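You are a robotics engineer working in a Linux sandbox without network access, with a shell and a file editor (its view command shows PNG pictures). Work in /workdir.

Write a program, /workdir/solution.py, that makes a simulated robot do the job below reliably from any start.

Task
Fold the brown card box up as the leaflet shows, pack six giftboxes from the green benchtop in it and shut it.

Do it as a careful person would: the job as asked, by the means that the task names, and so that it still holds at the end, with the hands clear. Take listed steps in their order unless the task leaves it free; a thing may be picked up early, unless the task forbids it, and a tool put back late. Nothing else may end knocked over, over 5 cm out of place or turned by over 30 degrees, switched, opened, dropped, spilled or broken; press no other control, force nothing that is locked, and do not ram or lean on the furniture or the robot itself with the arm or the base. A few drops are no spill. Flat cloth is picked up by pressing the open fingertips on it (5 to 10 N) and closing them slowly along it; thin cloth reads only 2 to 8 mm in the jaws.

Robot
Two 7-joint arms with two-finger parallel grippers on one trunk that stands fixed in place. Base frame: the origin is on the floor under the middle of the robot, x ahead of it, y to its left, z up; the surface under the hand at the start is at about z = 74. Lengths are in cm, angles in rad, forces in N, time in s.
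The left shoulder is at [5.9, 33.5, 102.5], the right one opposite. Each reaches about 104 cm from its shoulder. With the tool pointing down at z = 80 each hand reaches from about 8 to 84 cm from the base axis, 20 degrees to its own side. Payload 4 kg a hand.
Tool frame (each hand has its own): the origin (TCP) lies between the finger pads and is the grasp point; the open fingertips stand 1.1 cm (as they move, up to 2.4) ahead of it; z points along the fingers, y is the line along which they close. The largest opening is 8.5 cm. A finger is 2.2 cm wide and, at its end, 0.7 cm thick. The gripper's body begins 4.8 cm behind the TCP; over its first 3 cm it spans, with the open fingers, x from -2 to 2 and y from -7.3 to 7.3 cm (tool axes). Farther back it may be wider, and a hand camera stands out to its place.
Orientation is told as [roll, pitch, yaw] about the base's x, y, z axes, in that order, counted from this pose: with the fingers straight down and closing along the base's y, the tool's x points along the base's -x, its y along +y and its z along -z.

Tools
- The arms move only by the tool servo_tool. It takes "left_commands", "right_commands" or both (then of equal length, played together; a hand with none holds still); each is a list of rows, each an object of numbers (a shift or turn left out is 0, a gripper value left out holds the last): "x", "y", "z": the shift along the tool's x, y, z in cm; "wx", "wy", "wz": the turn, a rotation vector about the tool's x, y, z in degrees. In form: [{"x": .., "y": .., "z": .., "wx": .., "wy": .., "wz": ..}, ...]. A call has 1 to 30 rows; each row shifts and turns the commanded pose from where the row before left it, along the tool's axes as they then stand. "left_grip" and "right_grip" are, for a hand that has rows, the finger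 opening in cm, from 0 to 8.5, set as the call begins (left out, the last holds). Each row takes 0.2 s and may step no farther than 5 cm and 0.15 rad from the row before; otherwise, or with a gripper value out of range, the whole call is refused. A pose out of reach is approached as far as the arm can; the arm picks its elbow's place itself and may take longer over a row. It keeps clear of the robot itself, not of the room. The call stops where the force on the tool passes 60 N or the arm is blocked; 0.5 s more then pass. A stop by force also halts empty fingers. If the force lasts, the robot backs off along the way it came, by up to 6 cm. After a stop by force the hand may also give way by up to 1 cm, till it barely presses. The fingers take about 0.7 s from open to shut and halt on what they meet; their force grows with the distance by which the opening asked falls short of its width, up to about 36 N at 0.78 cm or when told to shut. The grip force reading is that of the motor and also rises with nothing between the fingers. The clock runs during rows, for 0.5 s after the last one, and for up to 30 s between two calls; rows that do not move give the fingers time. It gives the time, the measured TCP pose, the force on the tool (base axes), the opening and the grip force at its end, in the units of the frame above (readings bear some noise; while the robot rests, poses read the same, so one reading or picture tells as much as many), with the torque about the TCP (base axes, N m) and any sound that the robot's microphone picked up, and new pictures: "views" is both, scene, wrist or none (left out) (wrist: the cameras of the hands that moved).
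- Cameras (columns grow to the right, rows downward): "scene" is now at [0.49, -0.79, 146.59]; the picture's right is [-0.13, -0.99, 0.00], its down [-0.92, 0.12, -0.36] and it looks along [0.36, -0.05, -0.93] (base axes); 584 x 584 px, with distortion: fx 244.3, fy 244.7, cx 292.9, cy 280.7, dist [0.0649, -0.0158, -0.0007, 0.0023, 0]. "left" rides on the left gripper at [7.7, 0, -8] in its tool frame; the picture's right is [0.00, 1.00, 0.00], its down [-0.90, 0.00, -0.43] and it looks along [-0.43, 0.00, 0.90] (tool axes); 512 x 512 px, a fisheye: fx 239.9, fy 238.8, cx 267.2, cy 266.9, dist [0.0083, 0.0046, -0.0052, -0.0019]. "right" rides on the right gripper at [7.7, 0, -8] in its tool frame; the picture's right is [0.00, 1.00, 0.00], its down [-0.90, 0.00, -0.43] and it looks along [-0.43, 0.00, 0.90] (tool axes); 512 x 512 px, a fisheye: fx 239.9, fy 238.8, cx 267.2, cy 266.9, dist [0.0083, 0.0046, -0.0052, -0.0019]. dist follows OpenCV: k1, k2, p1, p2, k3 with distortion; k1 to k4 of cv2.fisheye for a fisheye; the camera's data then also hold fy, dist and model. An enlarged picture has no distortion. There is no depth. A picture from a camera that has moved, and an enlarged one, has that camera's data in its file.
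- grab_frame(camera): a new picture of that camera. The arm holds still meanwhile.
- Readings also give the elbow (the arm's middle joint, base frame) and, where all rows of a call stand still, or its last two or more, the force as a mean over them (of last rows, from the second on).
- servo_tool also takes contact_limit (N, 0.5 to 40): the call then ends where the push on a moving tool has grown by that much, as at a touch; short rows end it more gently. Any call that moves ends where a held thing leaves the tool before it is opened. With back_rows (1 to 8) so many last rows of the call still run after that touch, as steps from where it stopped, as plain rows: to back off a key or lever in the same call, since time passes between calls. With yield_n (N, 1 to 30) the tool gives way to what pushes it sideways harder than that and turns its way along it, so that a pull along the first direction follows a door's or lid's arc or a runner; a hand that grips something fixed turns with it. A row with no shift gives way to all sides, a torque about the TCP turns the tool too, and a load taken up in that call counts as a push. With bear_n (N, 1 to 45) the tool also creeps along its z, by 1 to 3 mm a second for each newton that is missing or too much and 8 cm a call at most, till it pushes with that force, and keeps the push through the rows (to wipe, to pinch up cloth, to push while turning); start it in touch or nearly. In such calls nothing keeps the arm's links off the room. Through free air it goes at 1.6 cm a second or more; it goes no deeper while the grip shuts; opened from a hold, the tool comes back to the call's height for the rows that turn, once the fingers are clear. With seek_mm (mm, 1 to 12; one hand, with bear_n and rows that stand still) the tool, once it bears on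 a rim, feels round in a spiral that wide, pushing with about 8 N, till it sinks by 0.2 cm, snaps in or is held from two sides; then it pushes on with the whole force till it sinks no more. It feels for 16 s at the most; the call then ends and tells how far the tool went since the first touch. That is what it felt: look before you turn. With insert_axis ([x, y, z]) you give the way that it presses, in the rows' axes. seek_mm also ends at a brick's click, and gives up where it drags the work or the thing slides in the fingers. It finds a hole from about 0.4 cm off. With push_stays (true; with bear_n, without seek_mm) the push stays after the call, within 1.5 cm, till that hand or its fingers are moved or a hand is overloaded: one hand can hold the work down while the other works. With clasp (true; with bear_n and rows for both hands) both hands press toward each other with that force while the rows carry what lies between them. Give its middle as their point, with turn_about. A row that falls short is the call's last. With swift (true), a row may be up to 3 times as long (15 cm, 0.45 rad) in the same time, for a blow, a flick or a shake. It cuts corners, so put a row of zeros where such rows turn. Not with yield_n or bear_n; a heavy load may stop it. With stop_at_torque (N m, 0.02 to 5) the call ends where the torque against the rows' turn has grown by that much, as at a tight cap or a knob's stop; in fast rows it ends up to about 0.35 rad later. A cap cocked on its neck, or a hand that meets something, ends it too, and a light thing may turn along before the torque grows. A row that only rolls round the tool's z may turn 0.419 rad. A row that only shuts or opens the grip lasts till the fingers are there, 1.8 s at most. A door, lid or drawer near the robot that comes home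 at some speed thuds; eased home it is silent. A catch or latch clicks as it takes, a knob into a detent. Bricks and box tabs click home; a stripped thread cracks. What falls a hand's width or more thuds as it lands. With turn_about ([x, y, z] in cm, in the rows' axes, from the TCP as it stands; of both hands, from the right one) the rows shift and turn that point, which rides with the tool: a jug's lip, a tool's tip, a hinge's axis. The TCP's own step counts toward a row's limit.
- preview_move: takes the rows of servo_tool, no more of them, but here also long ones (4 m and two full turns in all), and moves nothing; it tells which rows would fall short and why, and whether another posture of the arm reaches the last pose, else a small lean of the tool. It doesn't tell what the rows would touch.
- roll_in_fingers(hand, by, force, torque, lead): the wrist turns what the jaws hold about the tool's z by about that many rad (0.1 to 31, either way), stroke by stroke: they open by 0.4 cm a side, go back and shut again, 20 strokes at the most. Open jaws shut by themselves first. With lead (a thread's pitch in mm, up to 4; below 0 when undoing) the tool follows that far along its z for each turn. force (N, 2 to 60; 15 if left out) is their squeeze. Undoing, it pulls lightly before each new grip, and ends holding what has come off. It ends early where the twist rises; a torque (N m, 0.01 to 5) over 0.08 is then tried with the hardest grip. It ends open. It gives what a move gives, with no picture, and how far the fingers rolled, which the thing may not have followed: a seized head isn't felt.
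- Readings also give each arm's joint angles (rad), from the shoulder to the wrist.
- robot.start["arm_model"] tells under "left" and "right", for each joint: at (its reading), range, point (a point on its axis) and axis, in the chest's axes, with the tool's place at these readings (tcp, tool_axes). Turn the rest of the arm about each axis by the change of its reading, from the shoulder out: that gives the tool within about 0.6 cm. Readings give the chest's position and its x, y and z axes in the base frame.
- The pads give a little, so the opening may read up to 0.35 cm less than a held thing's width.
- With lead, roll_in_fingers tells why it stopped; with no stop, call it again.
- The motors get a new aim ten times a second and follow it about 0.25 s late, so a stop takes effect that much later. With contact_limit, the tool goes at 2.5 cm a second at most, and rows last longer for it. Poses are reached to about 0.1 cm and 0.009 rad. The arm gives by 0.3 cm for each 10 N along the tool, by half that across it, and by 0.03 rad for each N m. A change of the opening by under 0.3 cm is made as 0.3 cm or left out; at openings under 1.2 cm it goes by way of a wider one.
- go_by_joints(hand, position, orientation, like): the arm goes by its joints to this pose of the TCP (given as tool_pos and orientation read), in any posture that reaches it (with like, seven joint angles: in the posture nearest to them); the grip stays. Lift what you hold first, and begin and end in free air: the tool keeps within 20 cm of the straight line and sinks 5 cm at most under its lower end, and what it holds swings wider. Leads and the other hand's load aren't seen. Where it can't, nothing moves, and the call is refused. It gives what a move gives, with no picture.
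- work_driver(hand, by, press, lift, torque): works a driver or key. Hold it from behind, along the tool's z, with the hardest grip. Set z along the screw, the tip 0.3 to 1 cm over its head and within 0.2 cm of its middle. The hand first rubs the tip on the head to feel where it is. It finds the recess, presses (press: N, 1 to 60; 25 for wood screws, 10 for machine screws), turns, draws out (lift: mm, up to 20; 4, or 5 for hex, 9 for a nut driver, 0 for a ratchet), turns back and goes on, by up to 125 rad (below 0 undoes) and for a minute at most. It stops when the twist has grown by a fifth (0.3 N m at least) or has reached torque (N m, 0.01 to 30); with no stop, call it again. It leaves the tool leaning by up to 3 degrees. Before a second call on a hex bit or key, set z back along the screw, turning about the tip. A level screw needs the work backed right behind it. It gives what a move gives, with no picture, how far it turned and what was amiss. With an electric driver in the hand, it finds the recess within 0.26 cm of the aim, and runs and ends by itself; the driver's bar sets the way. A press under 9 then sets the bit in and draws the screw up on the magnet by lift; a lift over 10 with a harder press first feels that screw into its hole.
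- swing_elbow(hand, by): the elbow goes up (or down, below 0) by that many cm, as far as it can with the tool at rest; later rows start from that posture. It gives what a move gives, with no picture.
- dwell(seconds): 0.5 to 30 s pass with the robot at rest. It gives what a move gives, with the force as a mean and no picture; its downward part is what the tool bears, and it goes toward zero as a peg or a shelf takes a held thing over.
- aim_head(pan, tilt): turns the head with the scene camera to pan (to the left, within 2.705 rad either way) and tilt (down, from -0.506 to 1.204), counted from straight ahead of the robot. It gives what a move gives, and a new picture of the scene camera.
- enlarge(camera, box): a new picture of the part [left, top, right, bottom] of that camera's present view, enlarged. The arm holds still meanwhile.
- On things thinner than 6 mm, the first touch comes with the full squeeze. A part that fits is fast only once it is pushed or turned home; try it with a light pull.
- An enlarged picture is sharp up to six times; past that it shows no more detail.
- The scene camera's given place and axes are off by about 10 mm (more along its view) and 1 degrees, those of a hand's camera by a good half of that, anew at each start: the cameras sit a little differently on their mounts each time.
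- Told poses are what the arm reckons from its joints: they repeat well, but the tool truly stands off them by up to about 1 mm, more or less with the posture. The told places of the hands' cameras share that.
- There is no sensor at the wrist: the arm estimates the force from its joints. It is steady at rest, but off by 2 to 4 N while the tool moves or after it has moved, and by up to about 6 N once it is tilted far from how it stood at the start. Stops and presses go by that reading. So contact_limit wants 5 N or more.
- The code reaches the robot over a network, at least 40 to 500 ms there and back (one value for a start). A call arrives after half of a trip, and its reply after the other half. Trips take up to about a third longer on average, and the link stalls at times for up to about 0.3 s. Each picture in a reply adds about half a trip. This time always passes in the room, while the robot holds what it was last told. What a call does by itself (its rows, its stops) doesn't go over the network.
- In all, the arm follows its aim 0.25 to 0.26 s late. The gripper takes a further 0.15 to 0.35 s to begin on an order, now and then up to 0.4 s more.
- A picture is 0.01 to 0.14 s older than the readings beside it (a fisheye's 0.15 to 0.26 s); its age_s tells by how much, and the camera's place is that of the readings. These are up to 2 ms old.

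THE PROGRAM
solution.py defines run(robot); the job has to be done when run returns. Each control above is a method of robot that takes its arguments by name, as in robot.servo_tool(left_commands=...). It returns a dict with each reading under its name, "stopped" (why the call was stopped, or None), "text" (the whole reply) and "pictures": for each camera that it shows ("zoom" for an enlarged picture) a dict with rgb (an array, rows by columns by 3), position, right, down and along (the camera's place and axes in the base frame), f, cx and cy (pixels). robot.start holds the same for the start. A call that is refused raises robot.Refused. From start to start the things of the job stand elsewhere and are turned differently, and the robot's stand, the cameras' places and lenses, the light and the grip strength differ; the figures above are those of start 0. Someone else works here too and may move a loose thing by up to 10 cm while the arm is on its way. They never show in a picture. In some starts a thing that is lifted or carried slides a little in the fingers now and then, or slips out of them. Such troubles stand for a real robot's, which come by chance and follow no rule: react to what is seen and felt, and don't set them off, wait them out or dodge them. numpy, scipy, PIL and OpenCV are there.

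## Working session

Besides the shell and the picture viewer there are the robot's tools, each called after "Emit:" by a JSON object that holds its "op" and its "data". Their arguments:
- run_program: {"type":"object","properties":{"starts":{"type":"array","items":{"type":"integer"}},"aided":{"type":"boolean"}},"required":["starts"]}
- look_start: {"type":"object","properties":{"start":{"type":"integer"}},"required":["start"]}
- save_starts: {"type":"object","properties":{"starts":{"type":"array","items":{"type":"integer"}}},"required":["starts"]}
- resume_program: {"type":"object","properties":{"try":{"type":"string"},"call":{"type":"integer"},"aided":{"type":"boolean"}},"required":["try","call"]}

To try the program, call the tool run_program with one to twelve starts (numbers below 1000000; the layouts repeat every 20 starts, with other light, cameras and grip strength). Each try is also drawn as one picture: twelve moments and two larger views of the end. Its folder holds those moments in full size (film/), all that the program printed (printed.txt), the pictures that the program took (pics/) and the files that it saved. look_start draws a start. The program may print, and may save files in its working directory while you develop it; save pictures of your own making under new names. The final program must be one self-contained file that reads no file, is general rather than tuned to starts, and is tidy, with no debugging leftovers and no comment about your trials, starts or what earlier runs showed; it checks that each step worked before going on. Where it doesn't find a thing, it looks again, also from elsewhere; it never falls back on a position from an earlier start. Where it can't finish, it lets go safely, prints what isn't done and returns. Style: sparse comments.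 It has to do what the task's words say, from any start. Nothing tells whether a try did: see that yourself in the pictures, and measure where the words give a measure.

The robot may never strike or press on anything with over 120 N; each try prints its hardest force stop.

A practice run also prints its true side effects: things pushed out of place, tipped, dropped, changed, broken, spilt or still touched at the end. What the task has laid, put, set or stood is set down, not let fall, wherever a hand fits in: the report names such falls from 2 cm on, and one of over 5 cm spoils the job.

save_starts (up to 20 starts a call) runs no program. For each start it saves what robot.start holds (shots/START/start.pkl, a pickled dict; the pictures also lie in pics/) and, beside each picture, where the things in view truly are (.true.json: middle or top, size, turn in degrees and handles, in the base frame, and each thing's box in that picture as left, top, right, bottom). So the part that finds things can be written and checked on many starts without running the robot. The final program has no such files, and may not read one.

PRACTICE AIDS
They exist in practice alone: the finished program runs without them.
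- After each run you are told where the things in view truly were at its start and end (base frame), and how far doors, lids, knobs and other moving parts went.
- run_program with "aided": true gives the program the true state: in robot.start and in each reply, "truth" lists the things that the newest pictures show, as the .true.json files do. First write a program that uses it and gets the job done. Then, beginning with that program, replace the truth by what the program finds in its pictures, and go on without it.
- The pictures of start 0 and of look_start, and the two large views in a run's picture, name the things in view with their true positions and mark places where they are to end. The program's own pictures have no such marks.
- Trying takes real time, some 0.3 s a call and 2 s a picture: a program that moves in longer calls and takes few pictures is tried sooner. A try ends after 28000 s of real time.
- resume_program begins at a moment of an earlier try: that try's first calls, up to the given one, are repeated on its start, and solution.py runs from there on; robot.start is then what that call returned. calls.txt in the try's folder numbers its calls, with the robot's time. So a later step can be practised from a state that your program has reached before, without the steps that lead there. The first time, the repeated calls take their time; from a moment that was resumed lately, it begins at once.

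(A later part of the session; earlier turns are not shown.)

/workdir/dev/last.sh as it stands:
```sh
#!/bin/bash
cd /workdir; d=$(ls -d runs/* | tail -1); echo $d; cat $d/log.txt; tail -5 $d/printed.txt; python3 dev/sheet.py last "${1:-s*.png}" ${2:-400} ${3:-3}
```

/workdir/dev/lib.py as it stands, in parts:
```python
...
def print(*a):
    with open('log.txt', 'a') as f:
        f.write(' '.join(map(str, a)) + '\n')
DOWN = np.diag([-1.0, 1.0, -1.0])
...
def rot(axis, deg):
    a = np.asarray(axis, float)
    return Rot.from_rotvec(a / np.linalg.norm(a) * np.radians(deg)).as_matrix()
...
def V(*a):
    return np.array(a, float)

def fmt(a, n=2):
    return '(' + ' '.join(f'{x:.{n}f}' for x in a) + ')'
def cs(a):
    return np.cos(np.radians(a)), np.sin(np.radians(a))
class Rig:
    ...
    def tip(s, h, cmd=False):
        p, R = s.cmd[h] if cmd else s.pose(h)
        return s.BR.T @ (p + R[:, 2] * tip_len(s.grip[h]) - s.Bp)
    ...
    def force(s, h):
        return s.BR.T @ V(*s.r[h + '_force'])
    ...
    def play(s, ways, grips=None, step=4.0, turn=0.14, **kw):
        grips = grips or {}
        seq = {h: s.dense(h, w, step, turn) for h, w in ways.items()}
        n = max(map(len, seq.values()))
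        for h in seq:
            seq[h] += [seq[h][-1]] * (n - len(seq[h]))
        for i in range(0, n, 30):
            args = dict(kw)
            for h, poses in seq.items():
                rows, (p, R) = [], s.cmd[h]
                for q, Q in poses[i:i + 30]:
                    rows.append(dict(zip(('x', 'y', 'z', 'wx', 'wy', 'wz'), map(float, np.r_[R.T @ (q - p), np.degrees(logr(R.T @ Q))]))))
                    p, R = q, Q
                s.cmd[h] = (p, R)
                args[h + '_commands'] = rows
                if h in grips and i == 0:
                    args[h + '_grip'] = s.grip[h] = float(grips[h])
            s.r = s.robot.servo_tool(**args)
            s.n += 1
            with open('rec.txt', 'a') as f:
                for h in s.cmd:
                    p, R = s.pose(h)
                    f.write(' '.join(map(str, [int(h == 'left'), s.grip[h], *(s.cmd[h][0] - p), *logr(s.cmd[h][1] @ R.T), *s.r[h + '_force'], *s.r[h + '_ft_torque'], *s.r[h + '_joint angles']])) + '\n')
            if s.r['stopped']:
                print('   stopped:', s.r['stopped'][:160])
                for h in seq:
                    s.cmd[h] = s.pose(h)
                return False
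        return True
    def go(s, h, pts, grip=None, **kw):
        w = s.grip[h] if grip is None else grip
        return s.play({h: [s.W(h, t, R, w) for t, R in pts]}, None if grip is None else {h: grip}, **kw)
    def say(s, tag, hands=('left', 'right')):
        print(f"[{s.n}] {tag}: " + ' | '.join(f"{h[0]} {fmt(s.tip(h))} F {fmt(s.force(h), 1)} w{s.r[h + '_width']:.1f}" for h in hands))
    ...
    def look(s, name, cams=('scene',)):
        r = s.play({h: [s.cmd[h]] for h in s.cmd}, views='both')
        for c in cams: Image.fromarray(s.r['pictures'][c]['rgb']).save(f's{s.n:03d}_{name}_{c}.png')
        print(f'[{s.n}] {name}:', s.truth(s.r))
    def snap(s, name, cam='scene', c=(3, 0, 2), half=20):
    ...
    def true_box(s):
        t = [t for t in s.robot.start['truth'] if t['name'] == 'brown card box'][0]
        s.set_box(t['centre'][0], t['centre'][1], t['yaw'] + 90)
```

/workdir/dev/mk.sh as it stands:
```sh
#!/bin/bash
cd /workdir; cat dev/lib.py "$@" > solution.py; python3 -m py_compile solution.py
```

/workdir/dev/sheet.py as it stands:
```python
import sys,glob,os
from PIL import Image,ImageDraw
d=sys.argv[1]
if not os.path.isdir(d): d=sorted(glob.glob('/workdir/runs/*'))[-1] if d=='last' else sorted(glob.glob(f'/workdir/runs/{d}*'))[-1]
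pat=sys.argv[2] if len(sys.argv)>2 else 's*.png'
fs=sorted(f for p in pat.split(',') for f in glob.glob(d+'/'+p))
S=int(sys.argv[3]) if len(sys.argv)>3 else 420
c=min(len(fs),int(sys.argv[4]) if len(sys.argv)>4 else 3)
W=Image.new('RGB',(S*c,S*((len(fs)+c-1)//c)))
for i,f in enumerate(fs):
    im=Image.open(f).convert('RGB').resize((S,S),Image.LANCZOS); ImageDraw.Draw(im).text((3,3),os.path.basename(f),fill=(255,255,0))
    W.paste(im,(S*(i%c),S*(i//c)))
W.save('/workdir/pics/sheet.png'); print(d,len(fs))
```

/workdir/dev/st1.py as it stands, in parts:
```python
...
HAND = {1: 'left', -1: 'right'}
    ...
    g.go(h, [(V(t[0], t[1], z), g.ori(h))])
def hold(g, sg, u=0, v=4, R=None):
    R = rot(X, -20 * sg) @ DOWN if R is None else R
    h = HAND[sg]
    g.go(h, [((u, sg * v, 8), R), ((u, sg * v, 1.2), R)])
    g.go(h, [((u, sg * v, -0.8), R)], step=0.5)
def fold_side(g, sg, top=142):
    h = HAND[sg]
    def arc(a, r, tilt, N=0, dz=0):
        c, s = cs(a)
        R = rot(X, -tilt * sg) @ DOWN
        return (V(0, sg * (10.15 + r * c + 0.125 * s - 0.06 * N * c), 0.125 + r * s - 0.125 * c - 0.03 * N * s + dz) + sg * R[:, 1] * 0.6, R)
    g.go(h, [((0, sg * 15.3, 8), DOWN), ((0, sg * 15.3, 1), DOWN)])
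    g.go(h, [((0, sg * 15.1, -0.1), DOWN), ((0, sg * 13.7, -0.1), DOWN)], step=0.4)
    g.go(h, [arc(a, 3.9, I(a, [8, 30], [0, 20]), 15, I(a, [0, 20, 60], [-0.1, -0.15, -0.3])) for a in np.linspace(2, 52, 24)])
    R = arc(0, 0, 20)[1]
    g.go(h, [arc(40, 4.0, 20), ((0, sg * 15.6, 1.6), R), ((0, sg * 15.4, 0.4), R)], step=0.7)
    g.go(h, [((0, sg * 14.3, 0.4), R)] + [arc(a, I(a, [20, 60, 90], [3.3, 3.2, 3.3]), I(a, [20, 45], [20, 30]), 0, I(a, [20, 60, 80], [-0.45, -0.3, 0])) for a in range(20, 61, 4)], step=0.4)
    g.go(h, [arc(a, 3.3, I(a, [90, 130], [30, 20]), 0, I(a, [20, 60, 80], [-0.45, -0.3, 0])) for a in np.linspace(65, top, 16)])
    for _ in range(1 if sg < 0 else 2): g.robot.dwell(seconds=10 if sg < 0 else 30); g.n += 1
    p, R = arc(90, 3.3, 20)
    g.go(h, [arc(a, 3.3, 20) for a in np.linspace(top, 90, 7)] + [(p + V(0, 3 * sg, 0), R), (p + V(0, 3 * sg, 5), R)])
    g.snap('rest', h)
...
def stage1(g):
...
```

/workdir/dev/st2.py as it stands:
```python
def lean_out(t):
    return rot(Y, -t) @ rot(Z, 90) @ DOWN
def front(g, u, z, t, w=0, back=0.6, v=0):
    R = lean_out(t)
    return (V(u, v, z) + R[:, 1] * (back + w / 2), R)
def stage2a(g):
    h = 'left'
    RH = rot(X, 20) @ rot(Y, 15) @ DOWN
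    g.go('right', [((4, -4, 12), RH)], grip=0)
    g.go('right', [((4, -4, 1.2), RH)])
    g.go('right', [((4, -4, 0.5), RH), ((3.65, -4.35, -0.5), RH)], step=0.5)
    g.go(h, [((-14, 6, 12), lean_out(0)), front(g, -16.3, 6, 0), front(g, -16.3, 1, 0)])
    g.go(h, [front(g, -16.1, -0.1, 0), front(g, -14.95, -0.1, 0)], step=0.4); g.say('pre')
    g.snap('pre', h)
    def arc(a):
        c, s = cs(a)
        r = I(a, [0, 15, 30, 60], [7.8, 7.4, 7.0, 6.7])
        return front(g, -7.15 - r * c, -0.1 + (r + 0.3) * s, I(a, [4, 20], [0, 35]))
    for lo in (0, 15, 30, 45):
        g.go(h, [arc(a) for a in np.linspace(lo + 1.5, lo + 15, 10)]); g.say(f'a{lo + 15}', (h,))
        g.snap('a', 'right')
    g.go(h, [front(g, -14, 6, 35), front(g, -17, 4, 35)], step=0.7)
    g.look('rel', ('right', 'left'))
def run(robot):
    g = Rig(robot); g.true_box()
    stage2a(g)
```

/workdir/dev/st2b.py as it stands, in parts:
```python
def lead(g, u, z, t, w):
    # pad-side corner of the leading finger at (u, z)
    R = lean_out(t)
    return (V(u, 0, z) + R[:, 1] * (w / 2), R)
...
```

View /workdir/pics/sheet.png

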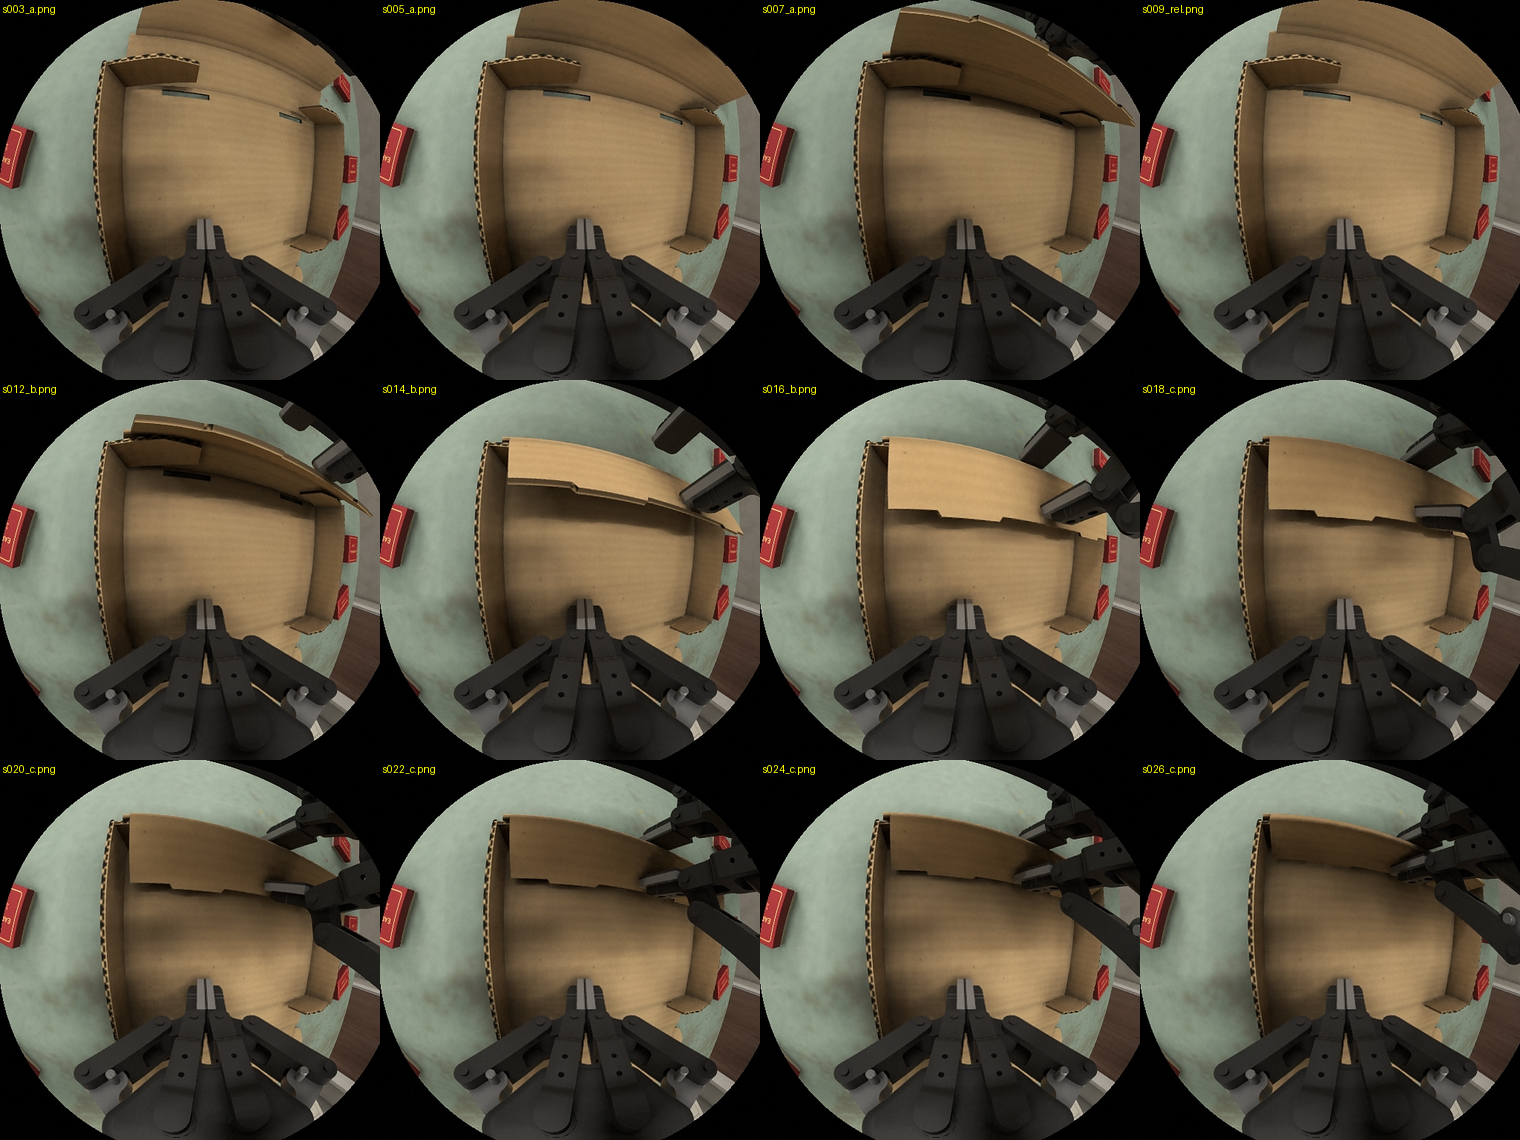

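```bash
cd /workdir; tail -3 runs/016_start0/calls.txt; cat >> dev/lib.py <<'EOF'
def sound(g):
    t = [l for l in g.r['text'].split('\n') if 'sound' in l.lower() or 'click' in l.lower() or 'heard' in l.lower() or 'thud' in l.lower()]
    if t: print('   SOUND', t)
EOF
python3 - <<'EOF'
s=open('/workdir/dev/lib.py').read()
s=s.replace("            if s.r['stopped']:\n","            sound(s)\n            if s.r['stopped']:\n")
open('/workdir/dev/lib.py','w').write(s)
EOF
cat > dev/x.py <<'EOF'
def run(robot):
    g = Rig(robot); g.true_box(); h = 'left'
    g.grip[h] = 0.6
    print(list(robot.start.keys()))
    t = g.tip(h); R = lean_out(0)
    g.go(h, [((-6.8, 0, t[2] - 0.3), R)] * 4, grip=0, step=0.3); g.say('d6', (h,)); g.snap('c', 'right')
    g.go(h, [((-6.8, 0, 0.9), R)] * 4, step=0.2); g.say('d7', (h,)); g.snap('c', 'right')
    g.go(h, [((-6.8, 0, 0.4), R)] * 4, step=0.2); g.say('d8', (h,)); g.snap('c', 'right')
    g.robot.dwell(seconds=10); g.snap('c', 'scene')
    g.go(h, [((-6.8, 0, 1.2), R)] * 4, grip=2.0, step=0.2); g.say('d9', (h,)); g.snap('c', 'right')
    g.go(h, [((-6.8, 0, 1.2), R)] * 4, grip=3.0, step=0.2); g.say('d9', (h,)); g.snap('c', 'right')
    g.look('end', ('left',))
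EOF
dev/mk.sh dev/st1.py dev/st2.py dev/st2b.py dev/x.py
```

```text
99 266.6 s grab_frame
100 268.3 s servo_tool
101 268.6 s grab_frame
```

Emit:
{"op": "resume_program", "data": {"try": "runs/016_start0", "call": 101, "aided": true}}

```text
start 0: the program crashed; ended at 287 s after 7 calls; force stops 0; side effects: order box is still touched; order box front is still touched; order box inner is still touched; picture: runs/017_start0/film.png
truly, at the start (base frame, cm): brown card box middle [42.2, 2.9, 74.1], turned -91.0 degrees; giftbox middle [28.6, 23.1, 74.8], turned -115.0 degrees; brown card box inside top [42.4, 2.9, 74.3], turned -91.0 degrees; giftbox middle [42.4, 23.7, 74.8], turned -90.0 degrees; giftbox middle [52.7, -21.5, 74.8], turned -63.0 degrees; giftbox middle [29.4, -20.5, 74.8], turned -96.0 degrees; giftbox middle [51.0, 22.2, 74.8], turned -61.0 degrees; giftbox middle [38.8, -16.4, 74.8], turned -116.0 degrees; brown card box right back ear middle [51.0, -9.3, 74.1], turned to 0.0 degrees (shut 90.0, open 0.0); brown card box right lid wing middle [60.0, -8.6, 74.1], turned to 0.0 degrees (shut 90.0, open 0.0); brown card box right side middle [42.0, -9.2, 74.1], turned to 0.0 degrees (shut 90.0, open 0.0); brown card box left back ear middle [51.5, 14.8, 74.1], turned to 0.0 degrees (shut 90.0, open 0.0); brown card box left side middle [42.5, 15.0, 74.1], turned to 0.0 degrees (shut 90.0, open 0.0); brown card box back wall middle [51.3, 2.8, 74.1], turned to -0.0 degrees (shut 90.0, open 0.0); brown card box lid middle [59.9, 2.6, 74.1], turned to 0.0 degrees (shut 90.0, open 0.0); brown card box right front ear middle [32.7, -9.0, 74.1], turned to 0.0 degrees (shut 90.0, open 0.0)
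truly, at the end (base frame, cm): brown card box middle [43.1, 3.0, 74.1], turned -94.0 degrees; giftbox middle [28.6, 23.1, 74.8], turned -115.0 degrees; brown card box inside top [43.3, 3.0, 74.3], turned -94.0 degrees; giftbox middle [42.4, 23.7, 74.8], turned -90.0 degrees; giftbox middle [52.7, -21.5, 74.8], turned -63.0 degrees; giftbox middle [29.4, -20.5, 74.8], turned -96.0 degrees; giftbox middle [51.0, 22.2, 74.8], turned -61.0 degrees; giftbox middle [38.8, -16.4, 74.8], turned -116.0 degrees; brown card box wall top middle [36.3, 3.5, 78.2], turned to 60.0 degrees (shut 90.0, open 0.0); brown card box inner wall middle [36.6, 3.5, 76.5], turned to 119.4 degrees (shut 90.0, open 0.0); brown card box front wall middle [36.0, 3.5, 76.1], turned to 90.6 degrees (shut 90.0, open 0.0); brown card box right back ear middle [49.5, -5.5, 76.2], turned to 87.0 degrees (shut 90.0, open 0.0); brown card box right side middle [42.4, -7.2, 76.1], turned to 87.2 degrees (shut 90.0, open 0.0); brown card box back wall middle [52.2, 2.3, 74.2], turned to 0.0 degrees (shut 90.0, open 0.0); brown card box right front ear middle [35.8, -4.3, 76.2], turned to 89.9 degrees (shut 90.0, open 0.0); brown card box left front ear middle [36.9, 11.3, 76.2], turned to 89.9 degrees (shut 90.0, open 0.0)
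truly, parts that move: brown card box right back ear turns from 90 (shut) to 0 (open) degrees: 0 at the start, 0 to 87.1 on the way, 87 at the end; brown card box right lid wing turns from 90 (shut) to 0 (open) degrees: 0 at the start, 0 to 0 on the way, 0 at the end; brown card box right side turns from 90 (shut) to 0 (open) degrees: 0 at the start, 0 to 87.2 on the way, 87.2 at the end; brown card box left back ear turns from 90 (shut) to 0 (open) degrees: 0 at the start, 0 to 88 on the way, 88 at the end; brown card box left side turns from 90 (shut) to 0 (open) degrees: 0 at the start, 0 to 0 on the way, 0 at the end; brown card box back wall turns from 90 (shut) to 0 (open) degrees: -0 at the start, -0 to -0 on the way, 0 at the end; brown card box lid turns from 90 (shut) to 0 (open) degrees: 0 at the start, 0 to 0 on the way, 0 at the end; brown card box right front ear turns from 90 (shut) to 0 (open) degrees: 0 at the start, 0 to 103.2 on the way, 89.9 at the end
Traceback (most recent call last):
  File "solution.py", line 253, in run
    g.robot.dwell(seconds=10); g.snap('c', 'scene')
                               ~~~~~~^^^^^^^^^^^^^^
  File "solution.py", line 112, in snap
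    k = s.robot.start['pictures']['scene']
        ~~~~~~~~~~~~~~~~~~~~~~~~~^^^^^^^^^
KeyError: 'scene'
```

```bash
cd /workdir; dev/last.sh 's*.png' 380 4
```

```text
runs/017_start0
['stopped', 'text', 't', 'left_tool_pos', 'left_orientation', 'left_force', 'left_ft_torque', 'left_width', 'left_gripper_force', 'left_joint angles', 'left_elbow', 'right_tool_pos', 'right_orientation', 'right_force', 'right_ft_torque', 'right_width', 'right_gripper_force', 'right_joint angles', 'right_elbow', 'chest position', 'chest axes', 'head pan, tilt', 'taken', 'truth', 'pictures', 'arm_model']
[1] d6: l (-6.85 -0.17 1.57) F (2.4 -1.3 11.9) w0.9
[2] c: S:?/87 EF:90/90 EB:?/87 F:91/58/122 
[3] d7: l (-6.85 -0.17 1.56) F (1.2 0.4 21.6) w0.9
[4] c: S:?/87 EF:90/90 EB:?/87 F:91/59/121 
[5] d8: l (-6.85 -0.17 1.55) F (-0.8 2.5 32.7) w0.9
[6] c: S:?/87 EF:90/90 EB:?/87 F:91/59/120 
                               ~~~~~~^^^^^^^^^^^^^^
  File "solution.py", line 112, in snap
    k = s.robot.start['pictures']['scene']
        ~~~~~~~~~~~~~~~~~~~~~~~~~^^^^^^^^^
KeyError: 'scene'
/workdir/runs/017_start0 3
```

View /workdir/pics/sheet.png

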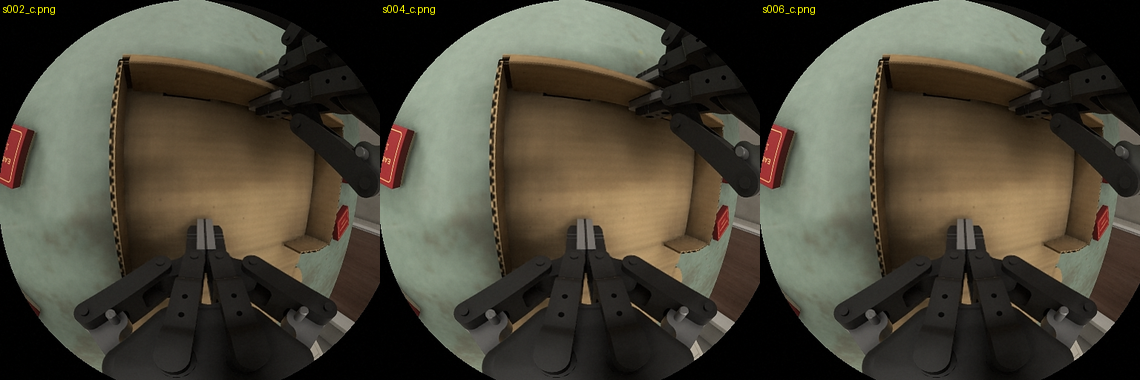

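```bash
cd /workdir; python3 - <<'EOF'
s=open('/workdir/dev/lib.py').read()
s=s.replace("k = s.robot.start['pictures']['scene']","k = s.robot.start['pictures'].get('scene') or s.robot.grab_frame(camera='scene')['pictures']['scene']")
open('/workdir/dev/lib.py','w').write(s)
EOF
cat > dev/x.py <<'EOF'
def run(robot):
    g = Rig(robot); g.true_box(); h = 'left'
    w = g.grip[h] = 4.2
    def arc(th, r=3.7, t=22):
        c, s = cs(th)
        return lead(g, -7.15 + r * s - 0.7 * c, 4.07 + r * c + 0.2 * s, t, w)
    g.go(h, [arc(90)]); g.robot.dwell(seconds=10)
    g.go(h, [arc(a) for a in (70, 50, 30)] + [lead(g, -11.5, 7, 25, w)], step=0.7); g.snap('rel', 'right')
    w = 2.3
    g.go(h, [lead(g, -11.5, 4.9, 30, w)] * 3, grip=w)
    g.go(h, [lead(g, -9, 5.6, 30, w), arc(30, 1.9, 30)], step=0.4); g.say('t30', (h,)); g.snap('b', 'right')
    g.go(h, [arc(a, 1.9, 28) for a in (40, 50, 60)], step=0.3); g.say('t60', (h,)); g.snap('b', 'right')
    g.go(h, [arc(a, 1.9, 25) for a in (70, 80, 90)] + [lead(g, -5.15, 3.6, 22, w)], step=0.3); g.say('t90', (h,)); g.snap('b', 'right')
    g.go(h, [lead(g, -5.1, 2.9, 10, w)], step=0.3); g.say('d1', (h,)); g.snap('c', 'right')
    g.go(h, [lead(g, -5.05, 2.2, 0, w)], step=0.3); g.say('d1', (h,)); g.snap('c', 'right')
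    g.go(h, [lead(g, -5.6, 1.6, 0, 1.7)], grip=1.7, step=0.2); g.say('d2', (h,)); g.snap('c', 'right')
    g.go(h, [lead(g, -6.0, 1.0, 0, 1.3)], grip=1.3, step=0.2); g.say('d3', (h,)); g.snap('c', 'right')
    g.go(h, [lead(g, -6.45, 0.5, 0, 0.7)], grip=0.7, step=0.2); g.say('d4', (h,)); g.snap('c', 'right')
    g.go(h, [lead(g, -6.85, 0.5, 0, 0)] * 3, grip=0, step=0.2); g.say('d5', (h,)); g.snap('c', 'right')
    g.go(h, [lead(g, -5.85, 1.5, 0, 2)] * 3, grip=2, step=0.2); g.say('open', (h,)); g.snap('c', 'right')
    g.look('end', ('left',))
EOF
dev/mk.sh dev/st1.py dev/st2.py dev/st2b.py dev/x.py
```

```text
(no output)
```

Emit:
{"op": "resume_program", "data": {"try": "runs/016_start0", "call": 91, "aided": true}}

```text
start 0: the program ran to its end; ended at 300 s after 26 calls; force stops 0; side effects: order box is still touched; order box front is still touched; order box inner is still touched; picture: runs/018_start0/film.png
truly, at the start (base frame, cm): brown card box middle [42.2, 2.9, 74.1], turned -91.0 degrees; giftbox middle [28.6, 23.1, 74.8], turned -115.0 degrees; brown card box inside top [42.4, 2.9, 74.3], turned -91.0 degrees; giftbox middle [42.4, 23.7, 74.8], turned -90.0 degrees; giftbox middle [52.7, -21.5, 74.8], turned -63.0 degrees; giftbox middle [29.4, -20.5, 74.8], turned -96.0 degrees; giftbox middle [51.0, 22.2, 74.8], turned -61.0 degrees; giftbox middle [38.8, -16.4, 74.8], turned -116.0 degrees; brown card box right back ear middle [51.0, -9.3, 74.1], turned to 0.0 degrees (shut 90.0, open 0.0); brown card box right lid wing middle [60.0, -8.6, 74.1], turned to 0.0 degrees (shut 90.0, open 0.0); brown card box right side middle [42.0, -9.2, 74.1], turned to 0.0 degrees (shut 90.0, open 0.0); brown card box left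 back ear middle [51.5, 14.8, 74.1], turned to 0.0 degrees (shut 90.0, open 0.0); brown card box left side middle [42.5, 15.0, 74.1], turned to 0.0 degrees (shut 90.0, open 0.0); brown card box back wall middle [51.3, 2.8, 74.1], turned to -0.0 degrees (shut 90.0, open 0.0); brown card box lid middle [59.9, 2.6, 74.1], turned to 0.0 degrees (shut 90.0, open 0.0); brown card box right front ear middle [32.7, -9.0, 74.1], turned to 0.0 degrees (shut 90.0, open 0.0)
truly, at the end (base frame, cm): brown card box middle [42.6, 3.1, 74.1], turned -93.0 degrees; giftbox middle [28.6, 23.1, 74.8], turned -115.0 degrees; brown card box inside top [42.8, 3.1, 74.3], turned -93.0 degrees; giftbox middle [42.4, 23.7, 74.8], turned -90.0 degrees; giftbox middle [52.7, -21.5, 74.8], turned -63.0 degrees; giftbox middle [29.4, -20.5, 74.8], turned -96.0 degrees; giftbox middle [51.0, 22.2, 74.8], turned -61.0 degrees; giftbox middle [38.8, -16.4, 74.8], turned -116.0 degrees; brown card box inner wall middle [36.5, 3.4, 76.8], turned to 121.4 degrees (shut 90.0, open 0.0); brown card box wall top middle [35.7, 3.5, 78.3], turned to 39.8 degrees (shut 90.0, open 0.0); brown card box front wall middle [35.5, 3.5, 76.1], turned to 90.0 degrees (shut 90.0, open 0.0); brown card box right back ear middle [49.1, -5.4, 76.2], turned to 87.0 degrees (shut 90.0, open 0.0); brown card box right side middle [42.0, -7.2, 76.1], turned to 85.9 degrees (shut 90.0, open 0.0); brown card box back wall middle [51.7, 2.6, 74.2], turned to 0.0 degrees (shut 90.0, open 0.0); brown card box right front ear middle [35.3, -4.4, 76.3], turned to 89.5 degrees (shut 90.0, open 0.0); brown card box left side middle [43.2, 13.4, 76.1], turned to 85.9 degrees (shut 90.0, open 0.0)
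truly, parts that move: brown card box right back ear turns from 90 (shut) to 0 (open) degrees: 0 at the start, 0 to 87.1 on the way, 87 at the end; brown card box right lid wing turns from 90 (shut) to 0 (open) degrees: 0 at the start, 0 to 0 on the way, 0 at the end; brown card box right side turns from 90 (shut) to 0 (open) degrees: 0 at the start, 0 to 85.9 on the way, 85.9 at the end; brown card box left back ear turns from 90 (shut) to 0 (open) degrees: 0 at the start, 0 to 88 on the way, 88 at the end; brown card box left side turns from 90 (shut) to 0 (open) degrees: 0 at the start, 0 to 85.9 on the way, 85.9 at the end; brown card box back wall turns from 90 (shut) to 0 (open) degrees: -0 at the start, -0 to -0 on the way, 0 at the end; brown card box lid turns from 90 (shut) to 0 (open) degrees: 0 at the start, 0 to 0 on the way, 0 at the end; brown card box right front ear turns from 90 (shut) to 0 (open) degrees: 0 at the start, 0 to 110.2 on the way, 89.5 at the end
```

```bash
cd /workdir; dev/last.sh 's*.png' 330 4
```

```text
runs/018_start0
[3] rel: S:?/80 EF:85/88 EB:?/87 F:53/20/31 
[5] t30: l (-7.99 -0.03 4.92) F (-1.2 -1.3 -0.3) w2.3
[6] b: S:?/80 EF:88/88 EB:?/87 F:84/22/31 
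[7] t60: l (-6.97 0.02 4.48) F (-1.8 -0.6 5.3) w2.4
[8] b: S:?/80 EF:95/95 EB:?/87 F:91/32/36 
[9] t90: l (-5.99 0.02 4.00) F (0.4 3.3 26.0) w2.6
[10] b: S:?/80 EF:110/110 EB:?/87 F:94/45/45 
[11] d1: l (-5.88 0.02 3.96) F (-0.5 6.1 34.5) w2.8
[12] c: S:?/81 EF:109/110 EB:?/87 F:93/45/50 
[13] d1: l (-5.81 0.00 3.72) F (-0.4 6.4 37.9) w3.1
[14] c: S:?/81 EF:107/107 EB:?/87 F:93/37/63 
[15] d2: l (-5.90 0.02 3.35) F (1.2 7.2 41.8) w3.5
[16] c: S:?/83 EF:90/90 EB:?/87 F:89/32/109 
[17] d3: l (-6.00 -0.01 2.05) F (7.9 3.9 27.1) w3.8
[18] c: S:?/84 EF:89/89 EB:?/87 F:89/37/112 
[19] d4: l (-5.90 -0.04 1.30) F (13.0 3.0 19.9) w4.2
[20] c: S:?/85 EF:89/89 EB:?/87 F:89/38/114 
[21] d5: l (-5.96 -0.05 1.28) F (12.8 3.3 20.1) w4.2
[22] c: S:?/85 EF:89/89 EB:?/87 F:89/38/116 
[23] open: l (-6.36 -0.08 1.32) F (9.6 -2.0 0.5) w4.1
[24] c: BOX (-0.6 0.1 0.1) dyaw 1 tilt 0 S:?/86 EF:90/90 EB:?/87 F:90/38/121 
[25] end: BOX (-0.6 0.1 0.1) dyaw 1 tilt 0 S:86/86 EF:?/90 EB:?/87 F:90/39/121 
/workdir/runs/018_start0 12
```

View /workdir/pics/sheet.png

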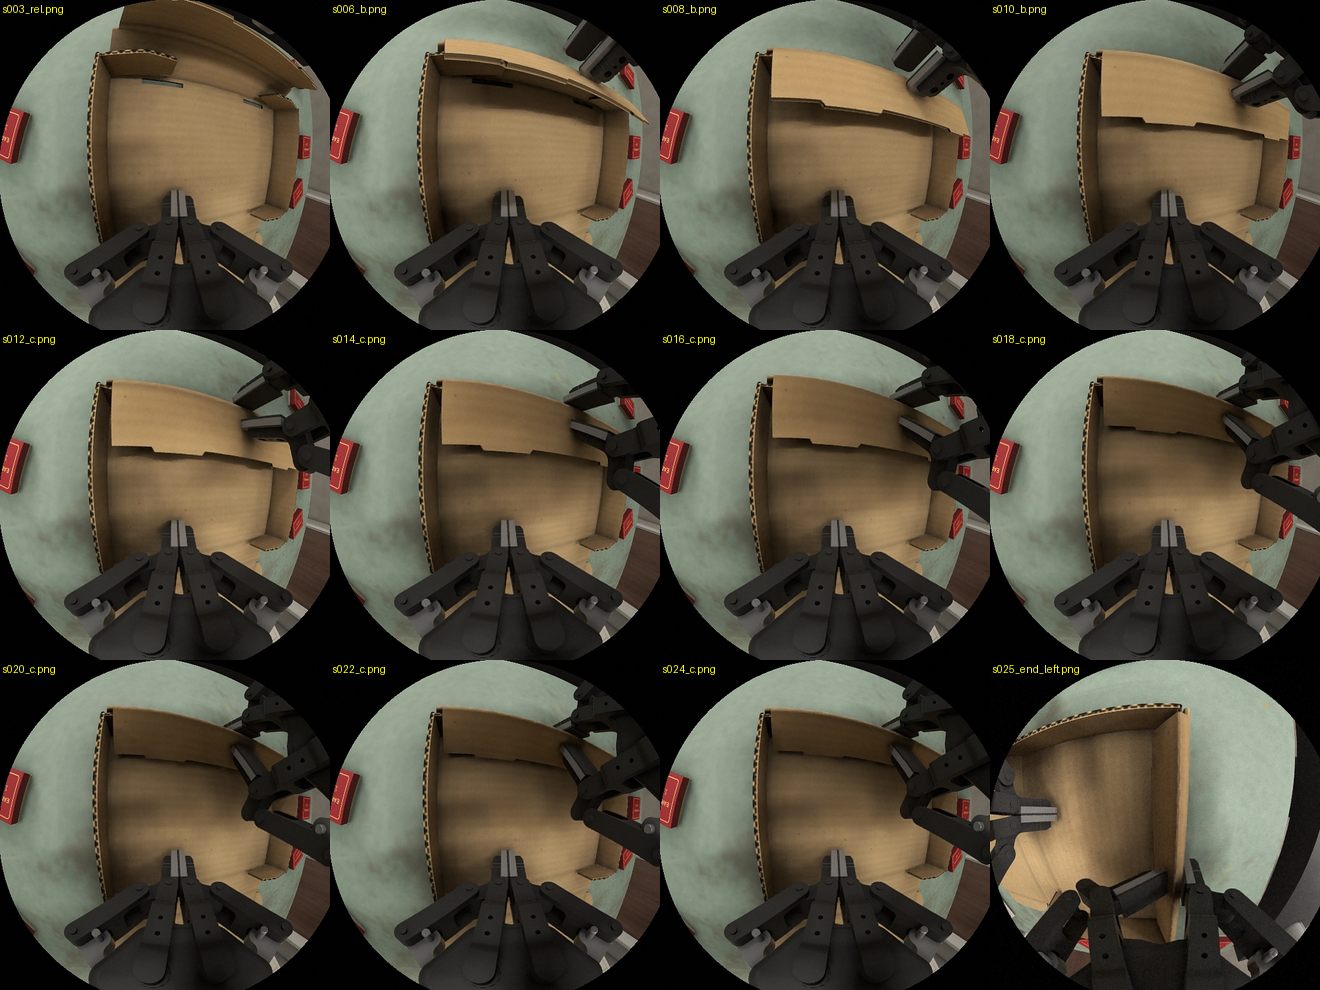

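```bash
cd /workdir
for r in 010 011 012; do echo == $r; grep -E "S:" runs/${r}_start0/log.txt | cut -c1-110 | tail -32; done; cat runs/013_start0/log.txt | cut -c1-110
```

```text
== 010
== 011
== 012
[13] rest: S:81/0 EF:-1/-0 
[26] rest: S:81/81 EF:-1/-1 EB:-1/? 
[32] rest: S:81/75 EF:-1/88 EB:-1/? 
[38] rest: S:81/75 EF:-1/? EB:-1/87 
[49] rest: BOX (-0.0 0.1 0.1) dyaw 1 tilt 0 S:76/75 EF:?/87 EB:88/87 
[55] rest: BOX (0.5 0.2 0.1) dyaw -2 tilt 0 S:77/75 EF:85/87 EB:?/87 
[57] all: BOX (0.4 0.1 0.2) dyaw -2 tilt 0 S:77/75 EF:85/87 EB:?/87 
58 BOX (0.4 0.1 0.2) dyaw -2 tilt 0 S:77/75 EF:85/87 EB:88/87 
```

```bash
cd /workdir; for r in 010 011 012; do echo == $r; grep -E "S:" runs/${r}_start0/printed.txt | cut -c1-100 | tail -24; done
```

```text
== 010
== 011
== 012
```

```bash
cd /workdir; for r in 010 011 012; do echo == $r; ls runs/${r}_start0 | head -30 | tr '\n' ' '; cat runs/${r}_start0/printed.txt runs/${r}_start0/log.txt 2>/dev/null| grep -iE "ear|EF" | cut -c1-130 | tail -14; done
```

```text
== 010
calls.txt film film.png log.txt pics printed.txt s007_a.png s009_a.png s011_a.png s013_a.png s015_a.png s017_a.png s019_a70.png s021_r70.png s023_a100.png s025_r100.png s027_a120.png s029_r120.png s031_a140.png s033_r140.png s035_a160.png s037_r160.png s039_a175.png s041_r175.png s042_c.png solution.py [17] a: box (0.1 0.0 0.1) yaw -1.0 tilt 0, left side 49
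[19] a70: box (0.1 0.0 0.1) yaw -1.0 tilt 0, left side 61
[21] r70: box (0.1 0.0 0.1) yaw -1.0 tilt 0, left side 18
[23] a100: box (0.1 0.0 0.1) yaw -1.0 tilt 0, left side 96
[25] r100: box (0.1 0.0 0.1) yaw -1.0 tilt 0, left side 37
[27] a120: box (0.1 0.0 0.1) yaw -1.0 tilt 0, left side 116
[29] r120: box (0.1 0.0 0.1) yaw -1.0 tilt 0, left side 60
[31] a140: box (0.1 0.0 0.1) yaw -1.0 tilt 0, left side 135, left front ear -1, left back ear -1
[33] r140: box (0.1 0.0 0.1) yaw -1.0 tilt 0, left side 72, left front ear -1, left back ear -1
[35] a160: box (0.1 0.0 0.1) yaw -1.0 tilt 0, left side 146, left front ear -26, left back ear -26
[37] r160: box (0.1 0.0 0.1) yaw -1.0 tilt 0, left side 90, left front ear -15, left back ear -15
[39] a175: box (0.1 0.0 0.1) yaw -1.0 tilt 0, left side 161, left front ear -78, left back ear -78
[41] r175: box (0.1 0.0 0.1) yaw -1.0 tilt 0, left side 106, left front ear -39, left back ear -39
[42] c: box (0.2 0.1 0.1) yaw -1.0 tilt 0, left side 106, left front ear -39, left back ear -39
== 011
calls.txt film film.png log.txt pics printed.txt s008_top.png s010_rest.png s019_top.png s021_rest.png s024_ear.png s026_rest.png s029_ear.png s031_rest.png s038_ear.png s040_rest.png s043_ear.png s045_rest.png s048_all.png solution.py [21] rest: box (0.1 0.0 0.1) yaw -1.0 tilt 0, left side 72, right side 21, left front ear -1, left back ear -1
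[23] ear: r (-5.61 -7.42 2.64) F (-0.8 0.1 0.3) w0.0
[24] ear: box (0.1 0.0 0.1) yaw -1.0 tilt 0, left side 72, right side 21, left front ear -1, left back ear -1
[26] rest: box (0.1 0.0 0.1) yaw -1.0 tilt 0, left side 72, left front ear -1, left back ear -1, right side 21
[28] ear: r (5.65 -7.41 2.72) F (1.5 -0.2 -1.7) w0.0
[29] ear: box (0.1 0.0 0.1) yaw -1.0 tilt 0, left side 72, right side 21, left front ear -1, left back ear -1
[31] rest: box (0.1 0.0 0.1) yaw -1.0 tilt 0, left side 72, left front ear -1, left back ear -1
[37] ear: l (5.56 7.36 2.69) F (1.5 -0.6 0.5) w0.0
[38] ear: box (0.1 0.0 0.1) yaw -1.0 tilt 0, left back ear 133, left side 71, right side 21
[40] rest: box (0.1 0.0 0.1) yaw -1.0 tilt 0, left back ear 70, right side 21, left side 68
[42] ear: l (-5.68 7.41 2.66) F (0.4 -0.1 -0.4) w0.0
[43] ear: box (0.1 0.0 0.1) yaw -1.0 tilt 0, left front ear 128, left side 71, right side 21
[45] rest: box (0.1 0.0 0.1) yaw -1.0 tilt 0, left front ear 69, right side 21, left side 69
[48] all: box (0.1 0.0 0.2) yaw -1.0 tilt 0, left side 69, right side 21, left front ear 69, left back ear 70
== 012
calls.txt film film.png log.txt pics printed.txt s007_a52.png s009_r52.png s011_b60.png s013_top.png s015_rest.png s023_a52.png s025_r52.png s027_b60.png s029_top.png s032_rest.png s035_ear.png s037_pinch.png s040_rest.png s043_ear.png s045_pinch.png s048_rest.png s056_ear.png s058_pinch.png s061_rest.png s064_ear.png s066_pinch.png s069_rest.png s071_all.png solution.py [42] ear: r (4.41 -10.84 2.54) F (1.3 1.6 -0.3) w5.0
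[43] ear: box (0.2 0.0 0.1) yaw -1.0 tilt 0, right back ear 149, right side 78, left side 72, left front ear -1, left back ear -1,
[45] pinch: box (0.2 -0.1 0.1) yaw -1.0 tilt 0, right back ear 172, right side 88, left side 72, left front ear -1, left back ear 
[48] rest: box (0.2 -0.1 0.1) yaw -1.0 tilt 0, left side 72, right back ear 93, right side 75, left front ear -1, left back ear -1
[55] ear: l (4.32 10.84 2.50) F (1.8 0.2 -0.6) w5.0
[56] ear: box (0.2 -0.1 0.1) yaw -1.0 tilt 0, left back ear 149, left side 69, right side 75, right front ear 91, right back ear 9
[58] pinch: box (0.2 0.0 0.1) yaw -1.0 tilt 0, left back ear 166, left side 73, right side 75, right front ear 91, right back ear 
[61] rest: box (0.2 0.0 0.1) yaw -1.0 tilt 0, right side 75, left back ear 90, right front ear 91, right back ear 93, left side 57
[63] ear: l (-4.46 10.84 2.55) F (0.1 -0.6 -0.7) w5.0
[64] ear: box (0.9 0.0 0.1) yaw -6.0 tilt 0, left front ear 1, right side 75, left side 72, right front ear 91, right back ear 93
[66] pinch: box (0.9 0.0 0.1) yaw -6.0 tilt 0, left front ear 3, right side 75, left side 86, right front ear 91, right back ear 9
[69] rest: box (0.9 0.0 0.1) yaw -6.0 tilt 0, right side 75, left front ear 1, right front ear 91, right back ear 93, left side 72
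[71] all: box (0.8 -0.1 0.2) yaw -5.0 tilt 0, left front ear 1, right side 75, left side 72, right front ear 91, right back ear 93
72 box (0.8 -0.1 0.2) yaw -5.0 tilt 0, right side 75, left side 72, left front ear 1, right back ear 93, right front ear 91, left 
```

```bash
cd /workdir; cat > dev/arm.py <<'EOF'
import numpy as np, pickle
from scipy.spatial.transform import Rotation as Rot
class Arm:
    def __init__(s, start, hand):
        m = start['arm_model'][hand]
        s.m = m
        js = m['joints'] if isinstance(m, dict) and 'joints' in m else m
        s.q0 = np.array([j['at'] for j in js]); s.P = np.array([j['point'] for j in js], float); s.A = np.array([j['axis'] for j in js], float)
        s.A /= np.linalg.norm(s.A, axis=1)[:, None]
        s.rng = [j['range'] for j in js]
        s.tcp = np.array(m['tcp'], float); s.R0 = np.array(m['tool_axes'], float).T
        s.c = np.array(start['chest position'], float)
    def fk(s, q):
        R, t = np.eye(3), np.zeros(3); P, A = [], []
        for i in range(7):
            P.append(R @ s.P[i] + t); A.append(R @ s.A[i])
            Q = Rot.from_rotvec(s.A[i] * (q[i] - s.q0[i])).as_matrix()
            t = t + R @ (s.P[i] - Q @ s.P[i]); R = R @ Q
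        p = R @ s.tcp + t; P = np.array(P); A = np.array(A)
        return p + s.c, R @ s.R0, np.r_[np.cross(A, p - P).T, A.T], P + s.c
EOF
python3 - <<'EOF'
import pickle, numpy as np, sys, glob
sys.path.insert(0,'dev'); from arm import Arm
np.set_printoptions(suppress=True,precision=3,linewidth=150)
st=pickle.load(open('shots/0/start.pkl','rb'))
print(st['arm_model']['left'])
arms={1:Arm(st,'left'),0:Arm(st,'right')}
for k,h in ((1,'left'),(0,'right')):
    p,R,J,P=arms[k].fk(st[h+'_joint angles']); print(p,st[h+'_tool_pos'],R.round(2).tolist())
rows=[]
for r in ('015','016','017','018'):
    d=np.loadtxt(f'runs/{r}_start0/rec.txt')
    for x in d:
        if r!='015' and x[0]==0: continue
        rows.append(x)
rows=np.array(rows)
A=[];b=[]
for x in rows:
    p,R,J,P=arms[int(x[0])].fk(x[14:21]); Jm=J.copy(); Jm[:3]/=100
    tau=Jm.T@x[8:14]
    A.append(np.r_[J[:3]*tau,J[3:]*tau*10]); b.append(-np.r_[x[2:5],x[5:8]*10])
A=np.concatenate(A); b=np.concatenate(b)
c=np.linalg.lstsq(A,b,rcond=None)[0]; print('compliance',c,'k',1/c)
res=(A@c-b).reshape(-1,6); print('rms',res.std(0),'raw',b.reshape(-1,6).std(0))
A2=np.c_[A[:,:4].sum(1),A[:,4:].sum(1)]; c2=np.linalg.lstsq(A2,b,rcond=None)[0]; print(1/c2,(A2@c2-b).reshape(-1,6).std(0))
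EOF
```

```text
{'at': [-0.185, 0.35186, -0.50213, 1.56172, 0.17401, 1.27165, 2.79968], 'range': [[-3.05433, 3.05433], [-2.19911, 2.19911], [-3.05433, 3.05433], [0.03491, 2.53073], [-3.05433, 3.05433], [-2.04204, 2.04204], [-3.05433, 3.05433]], 'point': [[6.0, 33.0, -12.84], [5.9, 33.53, 0.0], [12.91, 35.49, 19.75], [19.86, 36.22, 39.6], [38.45, 28.93, 33.59], [47.98, 25.51, 30.48], [47.99, 25.48, 13.74]], 'axis': [[0.0, 0.0, -1.0], [-0.184, 0.9829, 0.0], [0.3388, 0.0634, 0.9387], [0.2828, 0.9447, -0.1659], [0.9004, -0.321, -0.2935], [0.3357, 0.942, -0.0004], [0.0011, -0.0008, -1.0]], 'slides': [False, False, False, False, False, False, False], 'tcp': [48.01, 25.47, -0.47], 'tool_axes': [[-1.0, 0.0004, -0.0011], [0.0004, 1.0, -0.0008], [0.0011, -0.0008, -1.0]]}Traceback (most recent call last):
  File "<stdin>", line 6, in <module>
  File "/workdir/dev/arm.py", line 8, in __init__
    s.q0 = np.array([j['at'] for j in js]); s.P = np.array([j['point'] for j in js], float); s.A = np.array([j['axis'] for j in js], float)
                     ~^^^^^^
TypeError: string indices must be integers, not 'str'
```

```bash
cd /workdir; python3 - <<'EOF'
s=open('dev/arm.py').read()
a=s.index("        js = m"); b=s.index("        s.tcp")
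s=s[:a]+"        s.q0, s.P, s.A, s.rng = (np.array(m[k], float) for k in ('at', 'point', 'axis', 'range'))\n        s.A /= np.linalg.norm(s.A, axis=1)[:, None]\n"+s[b:]
open('dev/arm.py','w').write(s)
EOF
cat > dev/fitk.py <<'EOF'
import pickle, numpy as np, sys, glob
sys.path.insert(0,'dev'); from arm import Arm
np.set_printoptions(suppress=True,precision=3,linewidth=150)
st=pickle.load(open('shots/0/start.pkl','rb'))
arms={1:Arm(st,'left'),0:Arm(st,'right')}
rows=[]
for r in ('015','016','017','018'):
    d=np.loadtxt(f'runs/{r}_start0/rec.txt')
    for x in d:
        if r!='015' and x[0]==0: continue
        rows.append(x)
rows=np.array(rows)
A=[];b=[]
for x in rows:
    p,R,J,P=arms[int(x[0])].fk(x[14:21]); Jm=J.copy(); Jm[:3]/=100
    tau=Jm.T@x[8:14]
    A.append(np.r_[J[:3]*tau,J[3:]*tau*10]); b.append(-np.r_[x[2:5],x[5:8]*10])
A=np.concatenate(A); b=np.concatenate(b)
c=np.linalg.lstsq(A,b,rcond=None)[0]; print('compliance',c,'k',1/c)
res=(A@c-b).reshape(-1,6); print('rms',res.std(0),'raw',b.reshape(-1,6).std(0))
A2=np.c_[A[:,:4].sum(1),A[:,4:].sum(1)]; c2=np.linalg.lstsq(A2,b,rcond=None)[0]; print(1/c2,(A2@c2-b).reshape(-1,6).std(0))
x=rows[-3]; p,R,J,P=arms[1].fk(x[14:21]); K=np.r_[[c2[0]]*4,[c2[1]]*3]; print((J[:3]*K)@J[:3].T/100)
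EOF
python3 dev/fitk.py
```

```text
compliance [ 0.001  0.002  0.001 -0.     0.003  0.004  0.   ] k [ 1730.179   479.654   941.053 -8275.612   325.114   283.515  2671.505]
rms [0.139 0.083 0.175 0.034 0.081 0.034] raw [0.327 0.122 0.533 0.041 0.088 0.035]
[760.321 532.979] [0.114 0.107 0.243 0.039 0.073 0.04 ]
[[ 0.061  0.001  0.016]
 [ 0.001  0.067 -0.018]
 [ 0.016 -0.018  0.026]]
```

```bash
cd /workdir; python3 - <<'EOF'
s=open('dev/st1.py').read()
a=s.index("def hold("); b=s.index("def fold_side")
s=s[:a]+'''def hold(g, sg, u=0, v=4, R=None, N=34):
    R = rot(X, -20 * sg) @ DOWN if R is None else R
    h = HAND[sg]
    g.go(h, [((u, sg * v, 8), R), ((u, sg * v, 1.0), R), ((u, sg * v, 1.0), R)])
    F0 = g.force(h)
    p = V(u, sg * v, -0.1)
    g.go(h, [(p, R)] * 2, step=0.4)
    F = g.force(h) - F0
    k = np.clip(N / max(F[2], 5), 1, 3)
    p = p + V(0.055 * F[0] * k, 0.055 * F[1] * k, -0.028 * (N - F[2]))
    g.go(h, [(p, R)] * 2, step=0.3)
    F2 = g.force(h) - F0
    p = p + V(0.055 * F2[0], 0.055 * F2[1], -0.028 * (N - F2[2]))
    g.go(h, [(p, R)] * 2, step=0.3)
    print('hold', fmt(F, 1), fmt(F2, 1), fmt(g.force(h) - F0, 1), fmt(p), fmt(g.tip(h)))
'''+s[b:]
s=s.replace("def fold_side(g, sg, top=142)","def fold_side(g, sg, top=153)")
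s=s.replace("    for _ in range(1 if sg < 0 else 2): g.robot.dwell(seconds=10 if sg < 0 else 30); g.n += 1\n","    g.snap('top', HAND[-sg])\n    if sg < 0: g.robot.dwell(seconds=8); g.n += 1\n")
s=s.replace("np.linspace(top, 90, 7)]","np.linspace(top, 80, 12)]").replace("p, R = arc(90, 3.3, 20)","p, R = arc(80, 3.3, 20)")
open('dev/st1.py','w').write(s)
EOF
cat > dev/x.py <<'EOF'
def run(robot):
    g = Rig(robot); g.true_box()
    stage1(g)
EOF
dev/mk.sh dev/st1.py dev/x.py
```

```text
(no output)
```

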